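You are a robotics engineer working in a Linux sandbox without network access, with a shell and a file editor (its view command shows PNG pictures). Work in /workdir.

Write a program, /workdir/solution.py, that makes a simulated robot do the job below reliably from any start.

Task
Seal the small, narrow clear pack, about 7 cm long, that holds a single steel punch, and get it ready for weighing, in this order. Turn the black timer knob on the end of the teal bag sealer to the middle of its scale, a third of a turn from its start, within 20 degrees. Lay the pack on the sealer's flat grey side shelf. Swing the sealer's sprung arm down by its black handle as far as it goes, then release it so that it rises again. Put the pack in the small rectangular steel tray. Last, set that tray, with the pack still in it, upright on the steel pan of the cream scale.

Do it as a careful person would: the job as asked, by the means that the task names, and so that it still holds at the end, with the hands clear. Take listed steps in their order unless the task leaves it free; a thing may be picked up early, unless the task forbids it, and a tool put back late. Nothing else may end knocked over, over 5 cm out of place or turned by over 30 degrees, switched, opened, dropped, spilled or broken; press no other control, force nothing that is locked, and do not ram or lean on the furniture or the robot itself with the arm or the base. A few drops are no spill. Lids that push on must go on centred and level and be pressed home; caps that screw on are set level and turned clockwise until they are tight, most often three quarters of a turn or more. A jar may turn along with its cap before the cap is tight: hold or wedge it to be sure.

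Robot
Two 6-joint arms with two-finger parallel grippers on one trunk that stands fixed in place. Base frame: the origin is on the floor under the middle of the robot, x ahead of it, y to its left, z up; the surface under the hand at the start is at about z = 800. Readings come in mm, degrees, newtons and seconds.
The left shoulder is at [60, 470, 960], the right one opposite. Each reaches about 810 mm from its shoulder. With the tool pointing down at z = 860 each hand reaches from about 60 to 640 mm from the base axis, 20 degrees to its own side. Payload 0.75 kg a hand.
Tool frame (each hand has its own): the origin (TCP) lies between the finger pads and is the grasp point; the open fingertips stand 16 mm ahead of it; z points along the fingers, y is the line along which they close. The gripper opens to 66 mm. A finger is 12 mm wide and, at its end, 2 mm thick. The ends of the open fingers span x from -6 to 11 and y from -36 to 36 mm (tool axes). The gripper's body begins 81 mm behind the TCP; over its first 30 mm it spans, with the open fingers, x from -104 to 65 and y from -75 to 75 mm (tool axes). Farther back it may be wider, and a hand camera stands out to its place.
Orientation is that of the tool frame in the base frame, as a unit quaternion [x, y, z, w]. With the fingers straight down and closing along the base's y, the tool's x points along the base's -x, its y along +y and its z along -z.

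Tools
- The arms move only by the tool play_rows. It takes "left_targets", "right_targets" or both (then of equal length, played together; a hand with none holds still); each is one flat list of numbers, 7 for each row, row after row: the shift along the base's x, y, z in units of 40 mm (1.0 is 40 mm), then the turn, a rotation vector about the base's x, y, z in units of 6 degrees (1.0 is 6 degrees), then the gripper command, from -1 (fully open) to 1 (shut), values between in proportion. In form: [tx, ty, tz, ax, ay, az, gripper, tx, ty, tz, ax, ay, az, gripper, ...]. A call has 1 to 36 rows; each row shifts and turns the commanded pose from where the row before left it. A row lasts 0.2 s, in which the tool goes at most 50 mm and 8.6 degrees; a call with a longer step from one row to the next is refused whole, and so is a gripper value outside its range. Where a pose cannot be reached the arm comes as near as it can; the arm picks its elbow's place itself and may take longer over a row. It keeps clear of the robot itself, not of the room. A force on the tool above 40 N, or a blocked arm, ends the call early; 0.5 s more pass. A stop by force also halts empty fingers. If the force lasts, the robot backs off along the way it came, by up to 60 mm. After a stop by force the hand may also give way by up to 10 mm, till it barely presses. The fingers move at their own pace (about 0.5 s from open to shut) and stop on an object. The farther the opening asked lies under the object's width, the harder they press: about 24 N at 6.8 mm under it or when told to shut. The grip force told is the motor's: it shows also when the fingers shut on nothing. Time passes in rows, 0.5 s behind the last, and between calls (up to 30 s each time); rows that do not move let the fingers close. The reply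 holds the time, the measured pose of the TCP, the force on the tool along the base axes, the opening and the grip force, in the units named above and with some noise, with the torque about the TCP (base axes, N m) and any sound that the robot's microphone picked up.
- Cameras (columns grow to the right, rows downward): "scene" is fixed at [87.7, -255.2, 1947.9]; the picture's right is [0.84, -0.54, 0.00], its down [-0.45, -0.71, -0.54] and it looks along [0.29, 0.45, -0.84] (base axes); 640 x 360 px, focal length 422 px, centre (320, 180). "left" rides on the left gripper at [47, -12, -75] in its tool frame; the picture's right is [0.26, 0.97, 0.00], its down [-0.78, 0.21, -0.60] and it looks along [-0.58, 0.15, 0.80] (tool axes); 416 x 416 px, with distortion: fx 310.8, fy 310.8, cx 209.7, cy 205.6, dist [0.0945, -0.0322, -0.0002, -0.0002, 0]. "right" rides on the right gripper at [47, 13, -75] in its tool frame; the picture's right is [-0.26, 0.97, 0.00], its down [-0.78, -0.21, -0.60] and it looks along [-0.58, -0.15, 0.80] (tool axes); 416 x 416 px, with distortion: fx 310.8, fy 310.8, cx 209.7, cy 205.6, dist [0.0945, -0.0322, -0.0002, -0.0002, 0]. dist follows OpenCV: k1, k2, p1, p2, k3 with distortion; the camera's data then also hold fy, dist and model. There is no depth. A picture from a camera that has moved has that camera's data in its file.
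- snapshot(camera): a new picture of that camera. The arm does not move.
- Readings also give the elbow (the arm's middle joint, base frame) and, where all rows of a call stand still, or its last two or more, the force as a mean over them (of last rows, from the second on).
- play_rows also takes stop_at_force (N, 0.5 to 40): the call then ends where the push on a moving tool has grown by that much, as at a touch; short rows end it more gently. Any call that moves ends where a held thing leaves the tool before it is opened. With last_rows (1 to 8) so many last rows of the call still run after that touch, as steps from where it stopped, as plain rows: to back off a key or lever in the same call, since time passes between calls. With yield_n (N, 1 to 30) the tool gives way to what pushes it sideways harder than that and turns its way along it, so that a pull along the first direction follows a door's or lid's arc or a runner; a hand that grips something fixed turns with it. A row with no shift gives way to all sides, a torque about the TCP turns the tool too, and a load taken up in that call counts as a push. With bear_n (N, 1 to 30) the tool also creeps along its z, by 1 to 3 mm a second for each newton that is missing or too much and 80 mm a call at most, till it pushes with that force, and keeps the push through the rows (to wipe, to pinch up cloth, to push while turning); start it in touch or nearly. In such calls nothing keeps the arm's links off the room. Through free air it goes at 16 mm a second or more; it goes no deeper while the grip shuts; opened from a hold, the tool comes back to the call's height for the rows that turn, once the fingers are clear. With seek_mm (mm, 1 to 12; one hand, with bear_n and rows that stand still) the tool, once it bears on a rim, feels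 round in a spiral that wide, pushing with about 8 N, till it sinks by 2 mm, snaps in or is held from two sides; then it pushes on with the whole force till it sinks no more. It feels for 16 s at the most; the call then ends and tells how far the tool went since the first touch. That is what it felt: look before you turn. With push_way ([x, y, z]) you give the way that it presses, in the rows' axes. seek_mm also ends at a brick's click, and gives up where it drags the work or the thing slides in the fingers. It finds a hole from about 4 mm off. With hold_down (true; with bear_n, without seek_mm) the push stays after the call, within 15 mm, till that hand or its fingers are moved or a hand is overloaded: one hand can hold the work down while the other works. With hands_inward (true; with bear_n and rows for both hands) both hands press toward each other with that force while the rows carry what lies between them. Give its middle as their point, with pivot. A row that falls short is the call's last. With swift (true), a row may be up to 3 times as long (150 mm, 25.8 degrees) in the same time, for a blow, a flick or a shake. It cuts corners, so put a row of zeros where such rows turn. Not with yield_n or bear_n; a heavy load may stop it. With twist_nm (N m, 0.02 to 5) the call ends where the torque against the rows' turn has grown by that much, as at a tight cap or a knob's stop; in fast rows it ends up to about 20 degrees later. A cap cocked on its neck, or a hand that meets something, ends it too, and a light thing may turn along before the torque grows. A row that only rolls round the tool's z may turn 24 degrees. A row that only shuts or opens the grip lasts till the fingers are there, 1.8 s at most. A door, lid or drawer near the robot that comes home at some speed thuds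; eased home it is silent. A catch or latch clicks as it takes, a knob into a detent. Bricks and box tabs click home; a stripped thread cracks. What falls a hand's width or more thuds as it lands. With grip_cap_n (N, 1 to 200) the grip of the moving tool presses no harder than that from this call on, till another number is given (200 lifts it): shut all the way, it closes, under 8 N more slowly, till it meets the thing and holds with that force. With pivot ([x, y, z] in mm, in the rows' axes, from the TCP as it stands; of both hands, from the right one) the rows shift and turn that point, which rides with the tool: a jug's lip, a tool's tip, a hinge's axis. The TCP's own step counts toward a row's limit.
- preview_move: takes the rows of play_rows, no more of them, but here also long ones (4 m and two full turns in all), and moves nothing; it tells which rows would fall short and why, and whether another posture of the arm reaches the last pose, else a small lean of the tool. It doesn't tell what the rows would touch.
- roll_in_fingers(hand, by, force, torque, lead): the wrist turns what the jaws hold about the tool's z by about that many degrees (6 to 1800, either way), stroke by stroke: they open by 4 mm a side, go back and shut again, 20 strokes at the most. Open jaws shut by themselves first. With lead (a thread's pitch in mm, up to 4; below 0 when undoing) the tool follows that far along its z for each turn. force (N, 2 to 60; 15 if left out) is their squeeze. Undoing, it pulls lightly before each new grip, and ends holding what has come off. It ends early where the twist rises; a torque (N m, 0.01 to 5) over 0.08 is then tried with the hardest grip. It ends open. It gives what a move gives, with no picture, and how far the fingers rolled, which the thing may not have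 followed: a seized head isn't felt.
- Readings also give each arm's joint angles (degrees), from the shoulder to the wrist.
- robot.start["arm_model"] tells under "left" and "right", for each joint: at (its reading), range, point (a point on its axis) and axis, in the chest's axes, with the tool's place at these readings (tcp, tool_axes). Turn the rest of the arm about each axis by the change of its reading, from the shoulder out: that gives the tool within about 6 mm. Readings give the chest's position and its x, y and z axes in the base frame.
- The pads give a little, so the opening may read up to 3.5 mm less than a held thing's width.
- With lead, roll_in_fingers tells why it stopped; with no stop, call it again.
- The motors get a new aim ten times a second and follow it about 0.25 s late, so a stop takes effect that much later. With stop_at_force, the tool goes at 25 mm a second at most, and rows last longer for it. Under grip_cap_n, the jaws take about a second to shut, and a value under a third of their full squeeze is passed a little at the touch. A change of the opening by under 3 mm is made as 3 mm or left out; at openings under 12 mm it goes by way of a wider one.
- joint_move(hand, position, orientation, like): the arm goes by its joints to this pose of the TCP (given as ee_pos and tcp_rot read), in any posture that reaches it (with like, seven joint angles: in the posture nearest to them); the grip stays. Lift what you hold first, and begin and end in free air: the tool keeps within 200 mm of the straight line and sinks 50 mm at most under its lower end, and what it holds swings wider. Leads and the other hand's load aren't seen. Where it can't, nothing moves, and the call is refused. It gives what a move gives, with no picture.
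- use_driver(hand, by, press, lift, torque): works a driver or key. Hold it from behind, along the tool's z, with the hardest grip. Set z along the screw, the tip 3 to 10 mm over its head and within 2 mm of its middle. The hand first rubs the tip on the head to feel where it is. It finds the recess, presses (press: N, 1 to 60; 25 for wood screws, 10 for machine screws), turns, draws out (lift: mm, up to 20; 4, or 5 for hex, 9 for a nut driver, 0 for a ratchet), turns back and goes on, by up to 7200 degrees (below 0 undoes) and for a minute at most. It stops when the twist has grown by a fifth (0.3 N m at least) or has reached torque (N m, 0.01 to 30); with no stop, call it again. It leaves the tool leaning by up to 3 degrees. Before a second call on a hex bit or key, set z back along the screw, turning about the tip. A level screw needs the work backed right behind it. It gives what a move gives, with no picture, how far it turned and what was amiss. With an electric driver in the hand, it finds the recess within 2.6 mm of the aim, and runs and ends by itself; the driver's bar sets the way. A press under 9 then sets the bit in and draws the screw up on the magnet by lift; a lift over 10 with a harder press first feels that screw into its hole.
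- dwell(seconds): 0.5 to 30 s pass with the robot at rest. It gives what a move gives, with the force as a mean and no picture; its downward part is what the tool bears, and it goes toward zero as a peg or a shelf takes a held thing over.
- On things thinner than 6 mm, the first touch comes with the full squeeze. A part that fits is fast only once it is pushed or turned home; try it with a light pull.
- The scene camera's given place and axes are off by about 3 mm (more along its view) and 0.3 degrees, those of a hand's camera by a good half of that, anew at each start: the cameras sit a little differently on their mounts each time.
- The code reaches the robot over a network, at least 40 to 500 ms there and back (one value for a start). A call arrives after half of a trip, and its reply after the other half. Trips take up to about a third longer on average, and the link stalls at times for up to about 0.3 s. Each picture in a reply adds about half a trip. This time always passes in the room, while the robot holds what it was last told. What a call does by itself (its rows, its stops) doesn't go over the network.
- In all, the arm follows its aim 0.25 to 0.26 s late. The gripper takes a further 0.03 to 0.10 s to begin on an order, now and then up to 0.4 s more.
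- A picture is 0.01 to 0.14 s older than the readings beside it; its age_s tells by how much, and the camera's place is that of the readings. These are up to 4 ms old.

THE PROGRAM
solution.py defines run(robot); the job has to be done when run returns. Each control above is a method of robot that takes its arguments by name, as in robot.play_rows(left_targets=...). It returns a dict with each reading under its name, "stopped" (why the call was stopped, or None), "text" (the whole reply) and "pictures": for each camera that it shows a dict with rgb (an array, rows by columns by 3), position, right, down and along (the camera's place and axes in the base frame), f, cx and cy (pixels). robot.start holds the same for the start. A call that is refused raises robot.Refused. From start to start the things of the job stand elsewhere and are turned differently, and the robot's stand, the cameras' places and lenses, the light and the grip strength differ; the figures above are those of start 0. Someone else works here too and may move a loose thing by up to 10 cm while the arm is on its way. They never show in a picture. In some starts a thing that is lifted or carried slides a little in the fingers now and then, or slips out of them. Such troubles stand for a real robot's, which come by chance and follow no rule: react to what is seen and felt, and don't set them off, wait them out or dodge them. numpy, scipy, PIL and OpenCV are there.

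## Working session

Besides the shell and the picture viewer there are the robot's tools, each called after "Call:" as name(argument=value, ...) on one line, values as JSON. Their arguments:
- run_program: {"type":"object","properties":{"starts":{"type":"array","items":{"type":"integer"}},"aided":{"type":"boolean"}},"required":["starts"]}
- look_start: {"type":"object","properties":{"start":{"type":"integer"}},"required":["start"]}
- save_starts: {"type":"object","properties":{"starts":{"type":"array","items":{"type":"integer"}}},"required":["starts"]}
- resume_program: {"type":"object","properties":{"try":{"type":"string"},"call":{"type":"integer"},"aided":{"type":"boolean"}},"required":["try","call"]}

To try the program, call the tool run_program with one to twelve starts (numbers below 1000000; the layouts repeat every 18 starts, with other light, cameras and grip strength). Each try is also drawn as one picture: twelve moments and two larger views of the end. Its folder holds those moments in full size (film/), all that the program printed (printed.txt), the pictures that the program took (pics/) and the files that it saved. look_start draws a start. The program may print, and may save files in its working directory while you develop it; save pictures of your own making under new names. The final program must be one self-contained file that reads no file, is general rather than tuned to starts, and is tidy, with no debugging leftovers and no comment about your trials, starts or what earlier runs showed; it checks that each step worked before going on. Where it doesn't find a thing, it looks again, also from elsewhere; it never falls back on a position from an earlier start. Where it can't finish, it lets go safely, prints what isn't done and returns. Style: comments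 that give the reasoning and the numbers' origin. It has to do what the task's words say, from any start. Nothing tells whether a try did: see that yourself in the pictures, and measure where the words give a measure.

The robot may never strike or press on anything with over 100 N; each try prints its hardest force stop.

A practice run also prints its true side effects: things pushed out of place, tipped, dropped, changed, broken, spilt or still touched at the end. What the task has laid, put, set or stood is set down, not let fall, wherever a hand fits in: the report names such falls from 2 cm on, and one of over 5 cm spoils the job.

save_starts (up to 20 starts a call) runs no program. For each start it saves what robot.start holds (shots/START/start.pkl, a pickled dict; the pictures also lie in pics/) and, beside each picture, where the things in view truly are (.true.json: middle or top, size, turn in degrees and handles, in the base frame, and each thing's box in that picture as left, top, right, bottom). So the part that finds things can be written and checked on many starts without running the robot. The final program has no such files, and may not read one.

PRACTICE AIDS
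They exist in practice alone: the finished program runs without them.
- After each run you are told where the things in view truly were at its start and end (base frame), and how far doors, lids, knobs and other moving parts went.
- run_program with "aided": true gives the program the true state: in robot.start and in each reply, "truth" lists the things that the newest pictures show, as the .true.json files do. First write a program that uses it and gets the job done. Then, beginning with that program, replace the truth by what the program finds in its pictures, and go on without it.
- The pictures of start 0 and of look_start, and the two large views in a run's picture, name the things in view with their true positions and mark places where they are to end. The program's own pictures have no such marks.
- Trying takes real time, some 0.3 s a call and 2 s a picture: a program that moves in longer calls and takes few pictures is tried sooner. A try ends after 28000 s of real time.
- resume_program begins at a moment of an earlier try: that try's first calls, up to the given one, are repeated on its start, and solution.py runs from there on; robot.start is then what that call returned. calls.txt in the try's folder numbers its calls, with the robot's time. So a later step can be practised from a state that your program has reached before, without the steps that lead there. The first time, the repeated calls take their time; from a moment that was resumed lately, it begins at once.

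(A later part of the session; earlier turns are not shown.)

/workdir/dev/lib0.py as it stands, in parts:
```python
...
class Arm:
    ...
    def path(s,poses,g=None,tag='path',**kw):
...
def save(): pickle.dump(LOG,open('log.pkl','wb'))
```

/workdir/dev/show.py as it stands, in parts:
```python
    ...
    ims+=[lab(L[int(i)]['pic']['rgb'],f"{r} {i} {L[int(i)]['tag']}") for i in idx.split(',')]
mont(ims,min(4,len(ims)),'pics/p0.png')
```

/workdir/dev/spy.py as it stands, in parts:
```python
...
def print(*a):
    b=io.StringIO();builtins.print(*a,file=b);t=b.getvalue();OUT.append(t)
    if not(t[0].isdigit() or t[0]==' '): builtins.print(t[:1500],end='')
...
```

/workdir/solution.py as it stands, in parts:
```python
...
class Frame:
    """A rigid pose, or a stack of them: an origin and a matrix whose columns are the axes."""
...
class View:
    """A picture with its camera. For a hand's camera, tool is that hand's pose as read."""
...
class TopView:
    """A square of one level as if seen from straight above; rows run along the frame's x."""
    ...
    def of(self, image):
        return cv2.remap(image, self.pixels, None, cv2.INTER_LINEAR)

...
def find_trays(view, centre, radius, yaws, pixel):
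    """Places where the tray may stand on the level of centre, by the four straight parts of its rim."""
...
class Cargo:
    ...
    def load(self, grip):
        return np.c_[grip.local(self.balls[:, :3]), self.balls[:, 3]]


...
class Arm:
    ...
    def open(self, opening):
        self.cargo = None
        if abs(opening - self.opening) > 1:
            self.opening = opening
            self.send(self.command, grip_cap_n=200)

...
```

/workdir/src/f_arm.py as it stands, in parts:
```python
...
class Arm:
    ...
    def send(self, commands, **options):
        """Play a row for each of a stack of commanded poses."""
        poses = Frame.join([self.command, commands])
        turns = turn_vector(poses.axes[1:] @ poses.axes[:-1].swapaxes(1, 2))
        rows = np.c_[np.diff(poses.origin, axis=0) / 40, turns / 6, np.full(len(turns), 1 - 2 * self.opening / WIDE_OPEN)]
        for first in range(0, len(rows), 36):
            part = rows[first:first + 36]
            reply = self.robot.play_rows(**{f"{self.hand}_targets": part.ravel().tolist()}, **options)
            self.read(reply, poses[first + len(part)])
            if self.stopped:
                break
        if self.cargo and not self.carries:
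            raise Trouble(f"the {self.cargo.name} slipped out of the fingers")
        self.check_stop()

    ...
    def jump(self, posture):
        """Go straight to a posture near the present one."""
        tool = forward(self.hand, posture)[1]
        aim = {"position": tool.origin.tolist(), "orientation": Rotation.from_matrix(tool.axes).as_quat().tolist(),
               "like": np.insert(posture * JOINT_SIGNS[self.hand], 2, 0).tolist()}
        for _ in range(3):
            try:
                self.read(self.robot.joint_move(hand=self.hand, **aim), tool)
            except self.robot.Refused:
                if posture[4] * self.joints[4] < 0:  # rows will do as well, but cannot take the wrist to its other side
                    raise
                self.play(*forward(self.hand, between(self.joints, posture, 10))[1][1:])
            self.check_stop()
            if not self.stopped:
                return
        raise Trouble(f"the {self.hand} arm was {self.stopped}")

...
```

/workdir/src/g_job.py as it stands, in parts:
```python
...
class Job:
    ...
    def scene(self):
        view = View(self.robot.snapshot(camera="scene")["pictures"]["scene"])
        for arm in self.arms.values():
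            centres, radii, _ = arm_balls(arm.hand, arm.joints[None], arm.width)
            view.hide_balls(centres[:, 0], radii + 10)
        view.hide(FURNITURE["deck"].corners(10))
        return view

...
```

Call:
run_program(starts=[411121,522238,633355,744472,855589,966706,177823,288922,399051,510160,621281,732394], aided=false)

```text
start 411121: the program ran to its end; ended at 302 s after 210 calls; force stops 0; side effects: none; picture: runs/022_start411121/film.png
truly, at the start (base frame, mm): sealing time dial middle [371.0, 200.0, 833.0], turned to 0.0 degrees (shut 0.0, open 240.0); wrapped punch middle [464.0, -20.0, 808.0], turned 3.0 degrees; sealer tray top [560.0, 148.0, 875.0], turned -90.0 degrees; sealer arm middle [559.0, 200.0, 976.0], turned to -0.0 degrees (shut 0.0, open 22.0); parts tray top [409.0, -144.0, 804.0], turned -48.0 degrees; small parts tray middle [409.0, -144.0, 810.0], turned -48.0 degrees; scale pan top [654.0, -99.0, 870.0], turned 90.0 degrees
truly, at the end (base frame, mm): sealing time dial middle [371.0, 200.0, 833.0], turned to 118.3 degrees (shut 0.0, open 240.0); wrapped punch middle [653.0, -98.0, 891.0]; sealer tray top [560.0, 148.0, 875.0], turned -90.0 degrees; sealer arm middle [559.0, 200.0, 976.0], turned to -0.0 degrees (shut 0.0, open 22.0); parts tray top [654.0, -98.0, 874.0], turned 14.0 degrees; small parts tray middle [654.0, -98.0, 880.0], turned 14.0 degrees; scale pan top [654.0, -99.0, 870.0], turned 90.0 degrees
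truly, parts that move: sealing time dial turns from 0 (shut) to 240 (open) degrees: 0 at the start, 0 to 118.3 on the way, 118.3 at the end; sealer arm turns from 0 (shut) to 22 (open) degrees: -0 at the start, -0 to 22 on the way, -0 at the end; scale's power key slides from 0 (shut) to 2 (open) mm: -0 at the start, -0 to -0 on the way, -0 at the end; tare key slides from 0 (shut) to 2 (open) mm: -0 at the start, -0 to -0 on the way, -0 at the end
fill_tray: the left hand does not get where it should
All done.

start 522238: the program ran to its end; ended at 281 s after 189 calls; force stops 0; side effects: none; picture: runs/022_start522238/film.png
truly, at the start (base frame, mm): sealing time dial middle [321.0, 200.0, 833.0], turned to 0.0 degrees (shut 0.0, open 240.0); wrapped punch middle [389.0, 2.0, 808.0], turned -85.0 degrees; sealer tray top [510.0, 148.0, 875.0], turned -90.0 degrees; sealer arm middle [509.0, 200.0, 976.0], turned to -0.0 degrees (shut 0.0, open 22.0); parts tray top [383.0, -112.0, 804.0], turned 106.0 degrees; small parts tray middle [383.0, -112.0, 810.0], turned 106.0 degrees; scale pan top [604.0, -99.0, 870.0], turned 90.0 degrees
truly, at the end (base frame, mm): sealing time dial middle [322.0, 198.0, 833.0], turned to 121.2 degrees (shut 0.0, open 240.0); wrapped punch middle [610.0, -101.0, 890.0]; sealer tray top [510.0, 147.0, 875.0], turned -90.0 degrees; sealer arm middle [509.0, 199.0, 976.0], turned to -0.0 degrees (shut 0.0, open 22.0); parts tray top [603.0, -101.0, 874.0], turned -177.0 degrees; small parts tray middle [603.0, -101.0, 880.0], turned -177.0 degrees; scale pan top [604.0, -99.0, 870.0], turned 90.0 degrees
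truly, parts that move: sealing time dial turns from 0 (shut) to 240 (open) degrees: 0 at the start, 0 to 121.2 on the way, 121.2 at the end; sealer arm turns from 0 (shut) to 22 (open) degrees: -0 at the start, -0 to 22 on the way, -0 at the end; tare key slides from 0 (shut) to 2 (open) mm: -0 at the start, -0 to -0 on the way, -0 at the end; scale's power key slides from 0 (shut) to 2 (open) mm: -0 at the start, -0 to -0 on the way, -0 at the end
All done.

start 633355: the program ran to its end; ended at 319 s after 193 calls; force stops 0; side effects: none; picture: runs/022_start633355/film.png
truly, at the start (base frame, mm): sealing time dial middle [371.0, 200.0, 833.0], turned to 0.0 degrees (shut 0.0, open 240.0); wrapped punch middle [444.0, -36.0, 808.0], turned 106.0 degrees; sealer tray top [560.0, 148.0, 875.0], turned -90.0 degrees; sealer arm middle [559.0, 200.0, 976.0], turned to -0.0 degrees (shut 0.0, open 22.0); parts tray top [444.0, -178.0, 804.0], turned 147.0 degrees; small parts tray middle [444.0, -178.0, 810.0], turned 147.0 degrees; scale pan top [654.0, -99.0, 870.0], turned 90.0 degrees
truly, at the end (base frame, mm): wrapped punch middle [651.0, -89.0, 886.0]; sealer tray top [560.0, 148.0, 875.0], turned -90.0 degrees; sealer arm middle [559.0, 200.0, 976.0], turned to -0.0 degrees (shut 0.0, open 22.0); parts tray top [650.0, -101.0, 874.0], turned -136.0 degrees; small parts tray middle [650.0, -101.0, 880.0], turned -136.0 degrees; scale pan top [654.0, -99.0, 870.0], turned 90.0 degrees
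truly, parts that move: sealing time dial turns from 0 (shut) to 240 (open) degrees: 0 at the start, 0 to 115.8 on the way, 115.8 at the end; sealer arm turns from 0 (shut) to 22 (open) degrees: -0 at the start, -0 to 22 on the way, -0 at the end; tare key slides from 0 (shut) to 2 (open) mm: -0 at the start, -0 to -0 on the way, -0 at the end; scale's power key slides from 0 (shut) to 2 (open) mm: -0 at the start, -0 to -0 on the way, -0 at the end
All done.

start 744472: the program ran to its end; ended at 405 s after 251 calls; force stops 0; side effects: none; picture: runs/022_start744472/film.png
truly, at the start (base frame, mm): sealing time dial middle [371.0, 400.0, 833.0], turned to 0.0 degrees (shut 0.0, open 240.0); wrapped punch middle [409.0, 187.0, 808.0], turned -103.0 degrees; sealer tray top [560.0, 348.0, 875.0], turned -90.0 degrees; sealer arm middle [559.0, 400.0, 976.0], turned to -0.0 degrees (shut 0.0, open 22.0); parts tray top [381.0, -49.0, 804.0], turned 36.0 degrees; small parts tray middle [381.0, -49.0, 810.0], turned 36.0 degrees; scale pan top [654.0, 101.0, 870.0], turned 90.0 degrees; inspection stamp middle [450.0, -700.0, 835.0], turned -90.0 degrees
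truly, at the end (base frame, mm): sealing time dial middle [371.0, 400.0, 833.0], turned to 117.4 degrees (shut 0.0, open 240.0); wrapped punch middle [654.0, 106.0, 890.0]; sealer tray top [560.0, 348.0, 875.0], turned -90.0 degrees; sealer arm middle [559.0, 400.0, 976.0], turned to -0.0 degrees (shut 0.0, open 22.0); parts tray top [644.0, 107.0, 874.0], turned 118.0 degrees; small parts tray middle [644.0, 107.0, 880.0], turned 118.0 degrees; scale pan top [654.0, 101.0, 870.0], turned 90.0 degrees; bag sealer middle [580.0, 339.0, 857.0], turned -90.0 degrees; inspection stamp middle [450.0, -700.0, 835.0], turned -90.0 degrees
truly, parts that move: sealing time dial turns from 0 (shut) to 240 (open) degrees: 0 at the start, 0 to 117.4 on the way, 117.4 at the end; sealer arm turns from 0 (shut) to 22 (open) degrees: -0 at the start, -0 to 22 on the way, -0 at the end; tare key slides from 0 (shut) to 2 (open) mm: -0 at the start, -0 to -0 on the way, -0 at the end; scale's power key slides from 0 (shut) to 2 (open) mm: -0 at the start, -0 to -0 on the way, -0 at the end
lay_on_shelf: the pack slipped out of the fingers
weigh: the tray slipped out of the fingers
All done.

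start 855589: the program ran to its end; ended at 258 s after 177 calls; force stops 0; side effects: none; picture: runs/022_start855589/film.png
truly, at the start (base frame, mm): sealing time dial middle [371.0, 400.0, 833.0], turned to 0.0 degrees (shut 0.0, open 240.0); wrapped punch middle [505.0, 100.0, 808.0], turned 140.0 degrees; sealer tray top [560.0, 348.0, 875.0], turned -90.0 degrees; sealer arm middle [559.0, 400.0, 976.0], turned to -0.0 degrees (shut 0.0, open 22.0); parts tray top [382.0, -23.0, 804.0], turned 127.0 degrees; small parts tray middle [382.0, -23.0, 810.0], turned 127.0 degrees; scale pan top [654.0, 101.0, 870.0], turned 90.0 degrees; inspection stamp middle [450.0, -700.0, 835.0], turned -90.0 degrees
truly, at the end (base frame, mm): sealing time dial middle [371.0, 400.0, 833.0], turned to 122.3 degrees (shut 0.0, open 240.0); wrapped punch middle [637.0, 115.0, 892.0]; sealer tray top [560.0, 348.0, 875.0], turned -90.0 degrees; sealer arm middle [559.0, 400.0, 976.0], turned to -0.0 degrees (shut 0.0, open 22.0); parts tray top [637.0, 114.0, 874.0], turned 136.0 degrees; small parts tray middle [637.0, 114.0, 880.0], turned 136.0 degrees; scale pan top [654.0, 101.0, 870.0], turned 90.0 degrees; bag sealer middle [580.0, 338.0, 857.0], turned -90.0 degrees; inspection stamp middle [450.0, -700.0, 835.0], turned -90.0 degrees
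truly, parts that move: sealing time dial turns from 0 (shut) to 240 (open) degrees: 0 at the start, 0 to 122.3 on the way, 122.3 at the end; sealer arm turns from 0 (shut) to 22 (open) degrees: -0 at the start, -0 to 22 on the way, -0 at the end; tare key slides from 0 (shut) to 2 (open) mm: -0 at the start, -0 to -0 on the way, -0 at the end; scale's power key slides from 0 (shut) to 2 (open) mm: -0 at the start, -0 to -0 on the way, -0 at the end
All done.

start 966706: the program ran to its end; ended at 450 s after 261 calls; force stops 0; side effects: none; picture: runs/022_start966706/film.png
truly, at the start (base frame, mm): sealing time dial middle [321.0, 250.0, 833.0], turned to 0.0 degrees (shut 0.0, open 240.0); wrapped punch middle [454.0, 18.0, 808.0], turned -100.0 degrees; sealer tray top [510.0, 198.0, 875.0], turned -90.0 degrees; sealer arm middle [509.0, 250.0, 976.0], turned to -0.0 degrees (shut 0.0, open 22.0); parts tray top [314.0, -92.0, 804.0], turned -14.0 degrees; small parts tray middle [314.0, -92.0, 810.0], turned -14.0 degrees; scale pan top [604.0, -49.0, 870.0], turned 90.0 degrees; bag sealer middle [530.0, 189.0, 857.0], turned -90.0 degrees
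truly, at the end (base frame, mm): wrapped punch middle [619.0, -61.0, 890.0]; sealer tray top [510.0, 198.0, 875.0], turned -90.0 degrees; sealer arm middle [509.0, 250.0, 976.0], turned to -0.0 degrees (shut 0.0, open 22.0); parts tray top [611.0, -58.0, 874.0], turned -125.0 degrees; small parts tray middle [611.0, -58.0, 880.0], turned -125.0 degrees; scale pan top [604.0, -49.0, 870.0], turned 90.0 degrees; bag sealer middle [530.0, 188.0, 857.0], turned -90.0 degrees
truly, parts that move: sealing time dial turns from 0 (shut) to 240 (open) degrees: 0 at the start, 0 to 120.5 on the way, 120.5 at the end; sealer arm turns from 0 (shut) to 22 (open) degrees: -0 at the start, -0 to 22 on the way, -0 at the end; scale's power key slides from 0 (shut) to 2 (open) mm: -0 at the start, -0 to -0 on the way, -0 at the end; tare key slides from 0 (shut) to 2 (open) mm: -0 at the start, -0 to -0 on the way, -0 at the end
weigh: the tray slipped out of the fingers
weigh: a finger came down on something beside the tray
All done.

start 177823: the program ran to its end; ended at 264 s after 181 calls; force stops 0; side effects: none; picture: runs/022_start177823/film.png
truly, at the start (base frame, mm): sealing time dial middle [371.0, 200.0, 833.0], turned to 0.0 degrees (shut 0.0, open 240.0); wrapped punch middle [464.0, -20.0, 808.0], turned 3.0 degrees; sealer tray top [560.0, 148.0, 875.0], turned -90.0 degrees; sealer arm middle [559.0, 200.0, 976.0], turned to -0.0 degrees (shut 0.0, open 22.0); parts tray top [409.0, -144.0, 804.0], turned -48.0 degrees; small parts tray middle [409.0, -144.0, 810.0], turned -48.0 degrees; scale pan top [654.0, -99.0, 870.0], turned 90.0 degrees
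truly, at the end (base frame, mm): sealing time dial middle [371.0, 200.0, 833.0], turned to 119.2 degrees (shut 0.0, open 240.0); wrapped punch middle [646.0, -108.0, 890.0]; sealer tray top [560.0, 148.0, 875.0], turned -90.0 degrees; sealer arm middle [559.0, 200.0, 976.0], turned to -0.0 degrees (shut 0.0, open 22.0); parts tray top [654.0, -96.0, 874.0], turned 44.0 degrees; small parts tray middle [654.0, -96.0, 880.0], turned 44.0 degrees; scale pan top [654.0, -99.0, 870.0], turned 90.0 degrees
truly, parts that move: sealing time dial turns from 0 (shut) to 240 (open) degrees: 0 at the start, 0 to 119.2 on the way, 119.2 at the end; sealer arm turns from 0 (shut) to 22 (open) degrees: -0 at the start, -0 to 22 on the way, -0 at the end; scale's power key slides from 0 (shut) to 2 (open) mm: -0 at the start, -0 to -0 on the way, -0 at the end; tare key slides from 0 (shut) to 2 (open) mm: -0 at the start, -0 to -0 on the way, -0 at the end
All done.

start 288922: the program ran to its end; ended at 270 s after 182 calls; force stops 0; side effects: none; picture: runs/022_start288922/film.png
truly, at the start (base frame, mm): sealing time dial middle [321.0, 200.0, 833.0], turned to 0.0 degrees (shut 0.0, open 240.0); wrapped punch middle [389.0, 2.0, 808.0], turned -85.0 degrees; sealer tray top [510.0, 148.0, 875.0], turned -90.0 degrees; sealer arm middle [509.0, 200.0, 976.0], turned to -0.0 degrees (shut 0.0, open 22.0); parts tray top [383.0, -112.0, 804.0], turned 106.0 degrees; small parts tray middle [383.0, -112.0, 810.0], turned 106.0 degrees; scale pan top [604.0, -99.0, 870.0], turned 90.0 degrees
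truly, at the end (base frame, mm): sealing time dial middle [321.0, 199.0, 833.0], turned to 120.2 degrees (shut 0.0, open 240.0); wrapped punch middle [602.0, -94.0, 890.0]; sealer tray top [510.0, 148.0, 875.0], turned -90.0 degrees; sealer arm middle [509.0, 200.0, 976.0], turned to -0.0 degrees (shut 0.0, open 22.0); parts tray top [601.0, -101.0, 874.0], turned -117.0 degrees; small parts tray middle [601.0, -101.0, 880.0], turned -117.0 degrees; scale pan top [604.0, -99.0, 870.0], turned 90.0 degrees
truly, parts that move: sealing time dial turns from 0 (shut) to 240 (open) degrees: 0 at the start, 0 to 120.2 on the way, 120.2 at the end; sealer arm turns from 0 (shut) to 22 (open) degrees: -0 at the start, -0 to 22 on the way, -0 at the end; tare key slides from 0 (shut) to 2 (open) mm: -0 at the start, -0 to -0 on the way, -0 at the end; scale's power key slides from 0 (shut) to 2 (open) mm: -0 at the start, -0 to -0 on the way, -0 at the end
All done.

start 399051: the program ran to its end; ended at 299 s after 186 calls; force stops 0; side effects: none; picture: runs/022_start399051/film.png
truly, at the start (base frame, mm): sealing time dial middle [371.0, 400.0, 833.0], turned to 0.0 degrees (shut 0.0, open 240.0); wrapped punch middle [452.0, 123.0, 808.0], turned -7.0 degrees; sealer tray top [560.0, 348.0, 875.0], turned -90.0 degrees; sealer arm middle [559.0, 400.0, 976.0], turned to -0.0 degrees (shut 0.0, open 22.0); parts tray top [377.0, -31.0, 804.0], turned -69.0 degrees; small parts tray middle [377.0, -31.0, 810.0], turned -69.0 degrees; scale pan top [654.0, 101.0, 870.0], turned 90.0 degrees; inspection stamp middle [450.0, -700.0, 835.0], turned -90.0 degrees
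truly, at the end (base frame, mm): sealing time dial middle [371.0, 400.0, 833.0], turned to 119.3 degrees (shut 0.0, open 240.0); wrapped punch middle [649.0, 108.0, 892.0]; sealer tray top [560.0, 348.0, 875.0], turned -90.0 degrees; sealer arm middle [559.0, 400.0, 976.0], turned to -0.0 degrees (shut 0.0, open 22.0); parts tray top [650.0, 118.0, 874.0], turned -15.0 degrees; small parts tray middle [650.0, 118.0, 880.0], turned -15.0 degrees; scale pan top [654.0, 101.0, 870.0], turned 90.0 degrees; bag sealer middle [580.0, 338.0, 857.0], turned -90.0 degrees; inspection stamp middle [450.0, -700.0, 835.0], turned -90.0 degrees
truly, parts that move: sealing time dial turns from 0 (shut) to 240 (open) degrees: 0 at the start, 0 to 119.3 on the way, 119.3 at the end; sealer arm turns from 0 (shut) to 22 (open) degrees: -0 at the start, -0 to 22 on the way, -0 at the end; tare key slides from 0 (shut) to 2 (open) mm: -0 at the start, -0 to -0 on the way, -0 at the end; scale's power key slides from 0 (shut) to 2 (open) mm: -0 at the start, -0 to -0 on the way, -0 at the end; degreaser spray trigger turns from 0 (shut) to 20 (open) degrees: -0 at the start, -0 to -0 on the way, -0 at the end
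fill_tray: the pack slipped out of the fingers
All done.

start 510160: the program ran to its end; ended at 281 s after 182 calls; force stops 0; side effects: none; picture: runs/022_start510160/film.png
truly, at the start (base frame, mm): sealing time dial middle [321.0, 200.0, 833.0], turned to 0.0 degrees (shut 0.0, open 240.0); wrapped punch middle [389.0, 2.0, 808.0], turned -85.0 degrees; sealer tray top [510.0, 148.0, 875.0], turned -90.0 degrees; sealer arm middle [509.0, 200.0, 976.0], turned to -0.0 degrees (shut 0.0, open 22.0); parts tray top [383.0, -112.0, 804.0], turned 106.0 degrees; small parts tray middle [383.0, -112.0, 810.0], turned 106.0 degrees; scale pan top [604.0, -99.0, 870.0], turned 90.0 degrees
truly, at the end (base frame, mm): sealing time dial middle [321.0, 200.0, 833.0], turned to 118.4 degrees (shut 0.0, open 240.0); wrapped punch middle [603.0, -116.0, 890.0]; sealer tray top [510.0, 148.0, 875.0], turned -90.0 degrees; sealer arm middle [509.0, 200.0, 976.0], turned to -0.0 degrees (shut 0.0, open 22.0); parts tray top [608.0, -105.0, 874.0], turned 62.0 degrees; small parts tray middle [608.0, -105.0, 880.0], turned 62.0 degrees; scale pan top [604.0, -99.0, 870.0], turned 90.0 degrees
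truly, parts that move: sealing time dial turns from 0 (shut) to 240 (open) degrees: 0 at the start, 0 to 118.4 on the way, 118.4 at the end; sealer arm turns from 0 (shut) to 22 (open) degrees: -0 at the start, -0 to 22 on the way, -0 at the end; tare key slides from 0 (shut) to 2 (open) mm: -0 at the start, -0 to -0 on the way, -0 at the end; scale's power key slides from 0 (shut) to 2 (open) mm: -0 at the start, -0 to -0 on the way, -0 at the end
All done.

start 621281: the program ran to its end; ended at 306 s after 175 calls; force stops 0; side effects: none; picture: runs/022_start621281/film.png
truly, at the start (base frame, mm): sealing time dial middle [371.0, 100.0, 833.0], turned to 0.0 degrees (shut 0.0, open 240.0); wrapped punch middle [371.0, -179.0, 808.0], turned -98.0 degrees; sealer tray top [560.0, 48.0, 875.0], turned -90.0 degrees; sealer arm middle [559.0, 100.0, 976.0], turned to -0.0 degrees (shut 0.0, open 22.0); parts tray top [483.0, -226.0, 804.0], turned 104.0 degrees; small parts tray middle [483.0, -226.0, 810.0], turned 104.0 degrees; scale pan top [654.0, -199.0, 870.0], turned 90.0 degrees
truly, at the end (base frame, mm): sealing time dial middle [371.0, 100.0, 833.0], turned to 121.5 degrees (shut 0.0, open 240.0); wrapped punch middle [654.0, -214.0, 890.0]; sealer tray top [560.0, 48.0, 875.0], turned -90.0 degrees; sealer arm middle [559.0, 100.0, 976.0], turned to -0.0 degrees (shut 0.0, open 22.0); parts tray top [656.0, -203.0, 874.0], turned 60.0 degrees; small parts tray middle [656.0, -203.0, 880.0], turned 60.0 degrees; scale pan top [654.0, -199.0, 870.0], turned 90.0 degrees
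truly, parts that move: sealing time dial turns from 0 (shut) to 240 (open) degrees: 0 at the start, 0 to 121.5 on the way, 121.5 at the end; sealer arm turns from 0 (shut) to 22 (open) degrees: -0 at the start, -0 to 22 on the way, -0 at the end; scale's power key slides from 0 (shut) to 2 (open) mm: -0 at the start, -0 to -0 on the way, -0 at the end; tare key slides from 0 (shut) to 2 (open) mm: -0 at the start, -0 to -0 on the way, -0 at the end
All done.

start 732394: the program ran to its end; ended at 278 s after 180 calls; force stops 0; side effects: none; picture: runs/022_start732394/film.png
truly, at the start (base frame, mm): sealing time dial middle [371.0, 400.0, 833.0], turned to 0.0 degrees (shut 0.0, open 240.0); wrapped punch middle [409.0, 187.0, 808.0], turned -103.0 degrees; sealer tray top [560.0, 348.0, 875.0], turned -90.0 degrees; sealer arm middle [559.0, 400.0, 976.0], turned to -0.0 degrees (shut 0.0, open 22.0); parts tray top [381.0, -49.0, 804.0], turned 36.0 degrees; small parts tray middle [381.0, -49.0, 810.0], turned 36.0 degrees; scale pan top [654.0, 101.0, 870.0], turned 90.0 degrees
truly, at the end (base frame, mm): sealing time dial middle [371.0, 400.0, 833.0], turned to 118.0 degrees (shut 0.0, open 240.0); wrapped punch middle [654.0, 100.0, 890.0]; sealer tray top [560.0, 348.0, 875.0], turned -90.0 degrees; sealer arm middle [559.0, 400.0, 976.0], turned to -0.0 degrees (shut 0.0, open 22.0); parts tray top [641.0, 109.0, 874.0], turned 129.0 degrees; small parts tray middle [641.0, 109.0, 880.0], turned 129.0 degrees; scale pan top [654.0, 101.0, 870.0], turned 90.0 degrees; bag sealer middle [580.0, 339.0, 857.0], turned -90.0 degrees
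truly, parts that move: sealing time dial turns from 0 (shut) to 240 (open) degrees: 0 at the start, 0 to 118 on the way, 118 at the end; sealer arm turns from 0 (shut) to 22 (open) degrees: -0 at the start, -0 to 22 on the way, -0 at the end; tare key slides from 0 (shut) to 2 (open) mm: -0 at the start, -0 to -0 on the way, -0 at the end; scale's power key slides from 0 (shut) to 2 (open) mm: -0 at the start, -0 to -0 on the way, -0 at the end
All done.
```

```bash
cd /workdir; python3 dev/shelf.py 022; for s in 411121 744472 966706 399051; do echo $s; ls runs/022_start$s/pics/*.png | xargs -n1 basename | tr '\n' ' ' | sed 's/.png//g;s/_left/l/g;s/_right/r/g;s/_scene/S/g'; echo; done; sed -n 104,165p runs/022_start411121/calls.txt | sed 's/play_rows/p/;s/joint_move/J/;s/snapshot/SNAP/;s/ s / /' | tr '\n' ';'
```

```text
411121
000l 000r 000S 002S 009l 011l 014l 026l 029l 031l 044l 052S 055r 065r 090r 094l 115S 121l 125S 128l 131l 133l 142S 143S 145r 147r 150r 165r 179r 202r 204r 207r 240r 242S 
744472
000l 000r 000S 002S 007l 010l 013l 025l 028l 031l 043l 050S 054l 067l 092S 097l 109l 131l 136l 155S 160l 165S 169l 175l 177l 194l 208l 227l 229l 231l 250S 254l 256l 287l 289S 
966706
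000l 000r 000S 002S 009l 011l 014l 026l 029l 032l 044l 052S 056l 071l 086l 124l 127l 149S 154l 159S 163l 166l 168l 180l 200r 202r 205r 207r 231S 235r 237r 249S 253r 255r 257r 297r 299S 
399051
000l 000r 000S 002S 007l 010l 013l 026l 027l 031l 043l 050S 055l 066l 090l 094l 115S 120l 125S 129l 134l 136l 150l 171S 172S 174r 180l 182l 184l 217l 219S 
104 164.4 J;105 165.3 J;106 165.4 SNAP;107 167.5 J;108 167.6 SNAP;109 170.5 J;110 170.6 SNAP;111 174.3 p;112 175.1 p;113 176.1 p;114 177.1 p;115 179.0 p;116 180.5 J;117 182.1 J;118 182.2 SNAP;119 186.3 SNAP;120 192.5 J;121 192.6 SNAP;122 195.2 J;123 195.2 SNAP;124 198.4 J;125 198.5 SNAP;126 202.7 J;127 204.1 J;128 205.2 J;129 206.0 p;130 207.2 p;131 208.2 p;132 209.0 p;133 209.8 p;134 210.6 p;135 211.4 p;136 212.2 p;137 213.2 p;138 214.0 p;139 214.1 SNAP;140 215.5 p;141 216.5 p;142 217.3 p;143 218.3 p;144 219.1 p;145 219.9 p;146 220.7 p;147 221.6 p;148 222.4 p;149 223.2 p;150 224.0 p;151 224.9 p;152 225.0 SNAP;153 229.3 p;154 230.1 p;155 231.7 p;156 233.7 p;157 235.2 p;158 236.3 p;159 238.9 p;160 240.2 p;161 241.4 p;162 242.2 p;163 243.0 p;164 243.8 p;165 244.6 p;
```

View /workdir/pics/shelf.png

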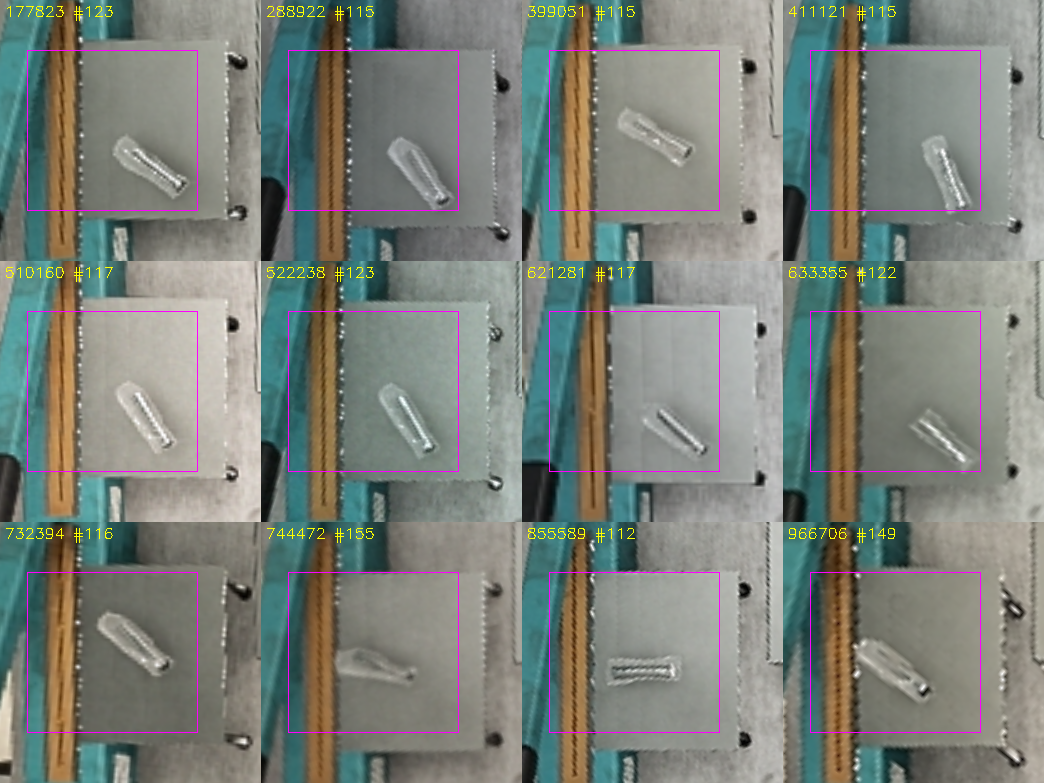

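```bash
cd /workdir; cat > dev/t.py <<'E'
import sys,json;sys.path.insert(0,'/workdir')
from solution import *
from PIL import Image
def top(s,n):
    p=f'runs/022_start{s}/pics/{n}_scene';d=json.load(open(p+'.json'));d['rgb']=np.array(Image.open(p+'.png').convert('RGB'));v=View(d)
    c={411121:(480,-80),744472:(500,80),966706:(450,-30)}[s]
    im=np.ascontiguousarray(TopView(v,Frame([*c,810]),250,1.6).of(v.rgb).clip(0,255).astype(np.uint8)[::-1,::-1]);cv2.putText(im,f'{s} #{n}',(4,16),0,0.5,(255,255,0),1)
    t=find_trays(v,np.array([430,-60,800.]),200,np.arange(0,180,4),2.5)[0];print(s,n,round(float(t[0]),2),t[1].origin.round(),round(float(t[1].yaw)))
    return im
rows=[[(411121,'125'),(411121,'142'),(744472,'050'),(744472,'092')],[(744472,'165'),(744472,'250'),(966706,'159'),(966706,'231')]]
Image.fromarray(np.vstack([np.hstack([top(*x) for x in r]) for r in rows])).save('pics/p0.png')
E
python3 dev/t.py
```

```text
411121 125 0.86 [ 406. -145.  800.] 132
411121 142 0.55 [ 414. -240.  800.] 132
744472 050 0.8 [377. -46. 800.] 36
744472 092 0.8 [377. -46. 800.] 36
744472 165 0.8 [377. -46. 800.] 36
744472 250 0.8 [365. -41. 800.] 32
966706 159 0.79 [313. -86. 800.] 164
966706 231 0.83 [372. -92. 800.] 144
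```

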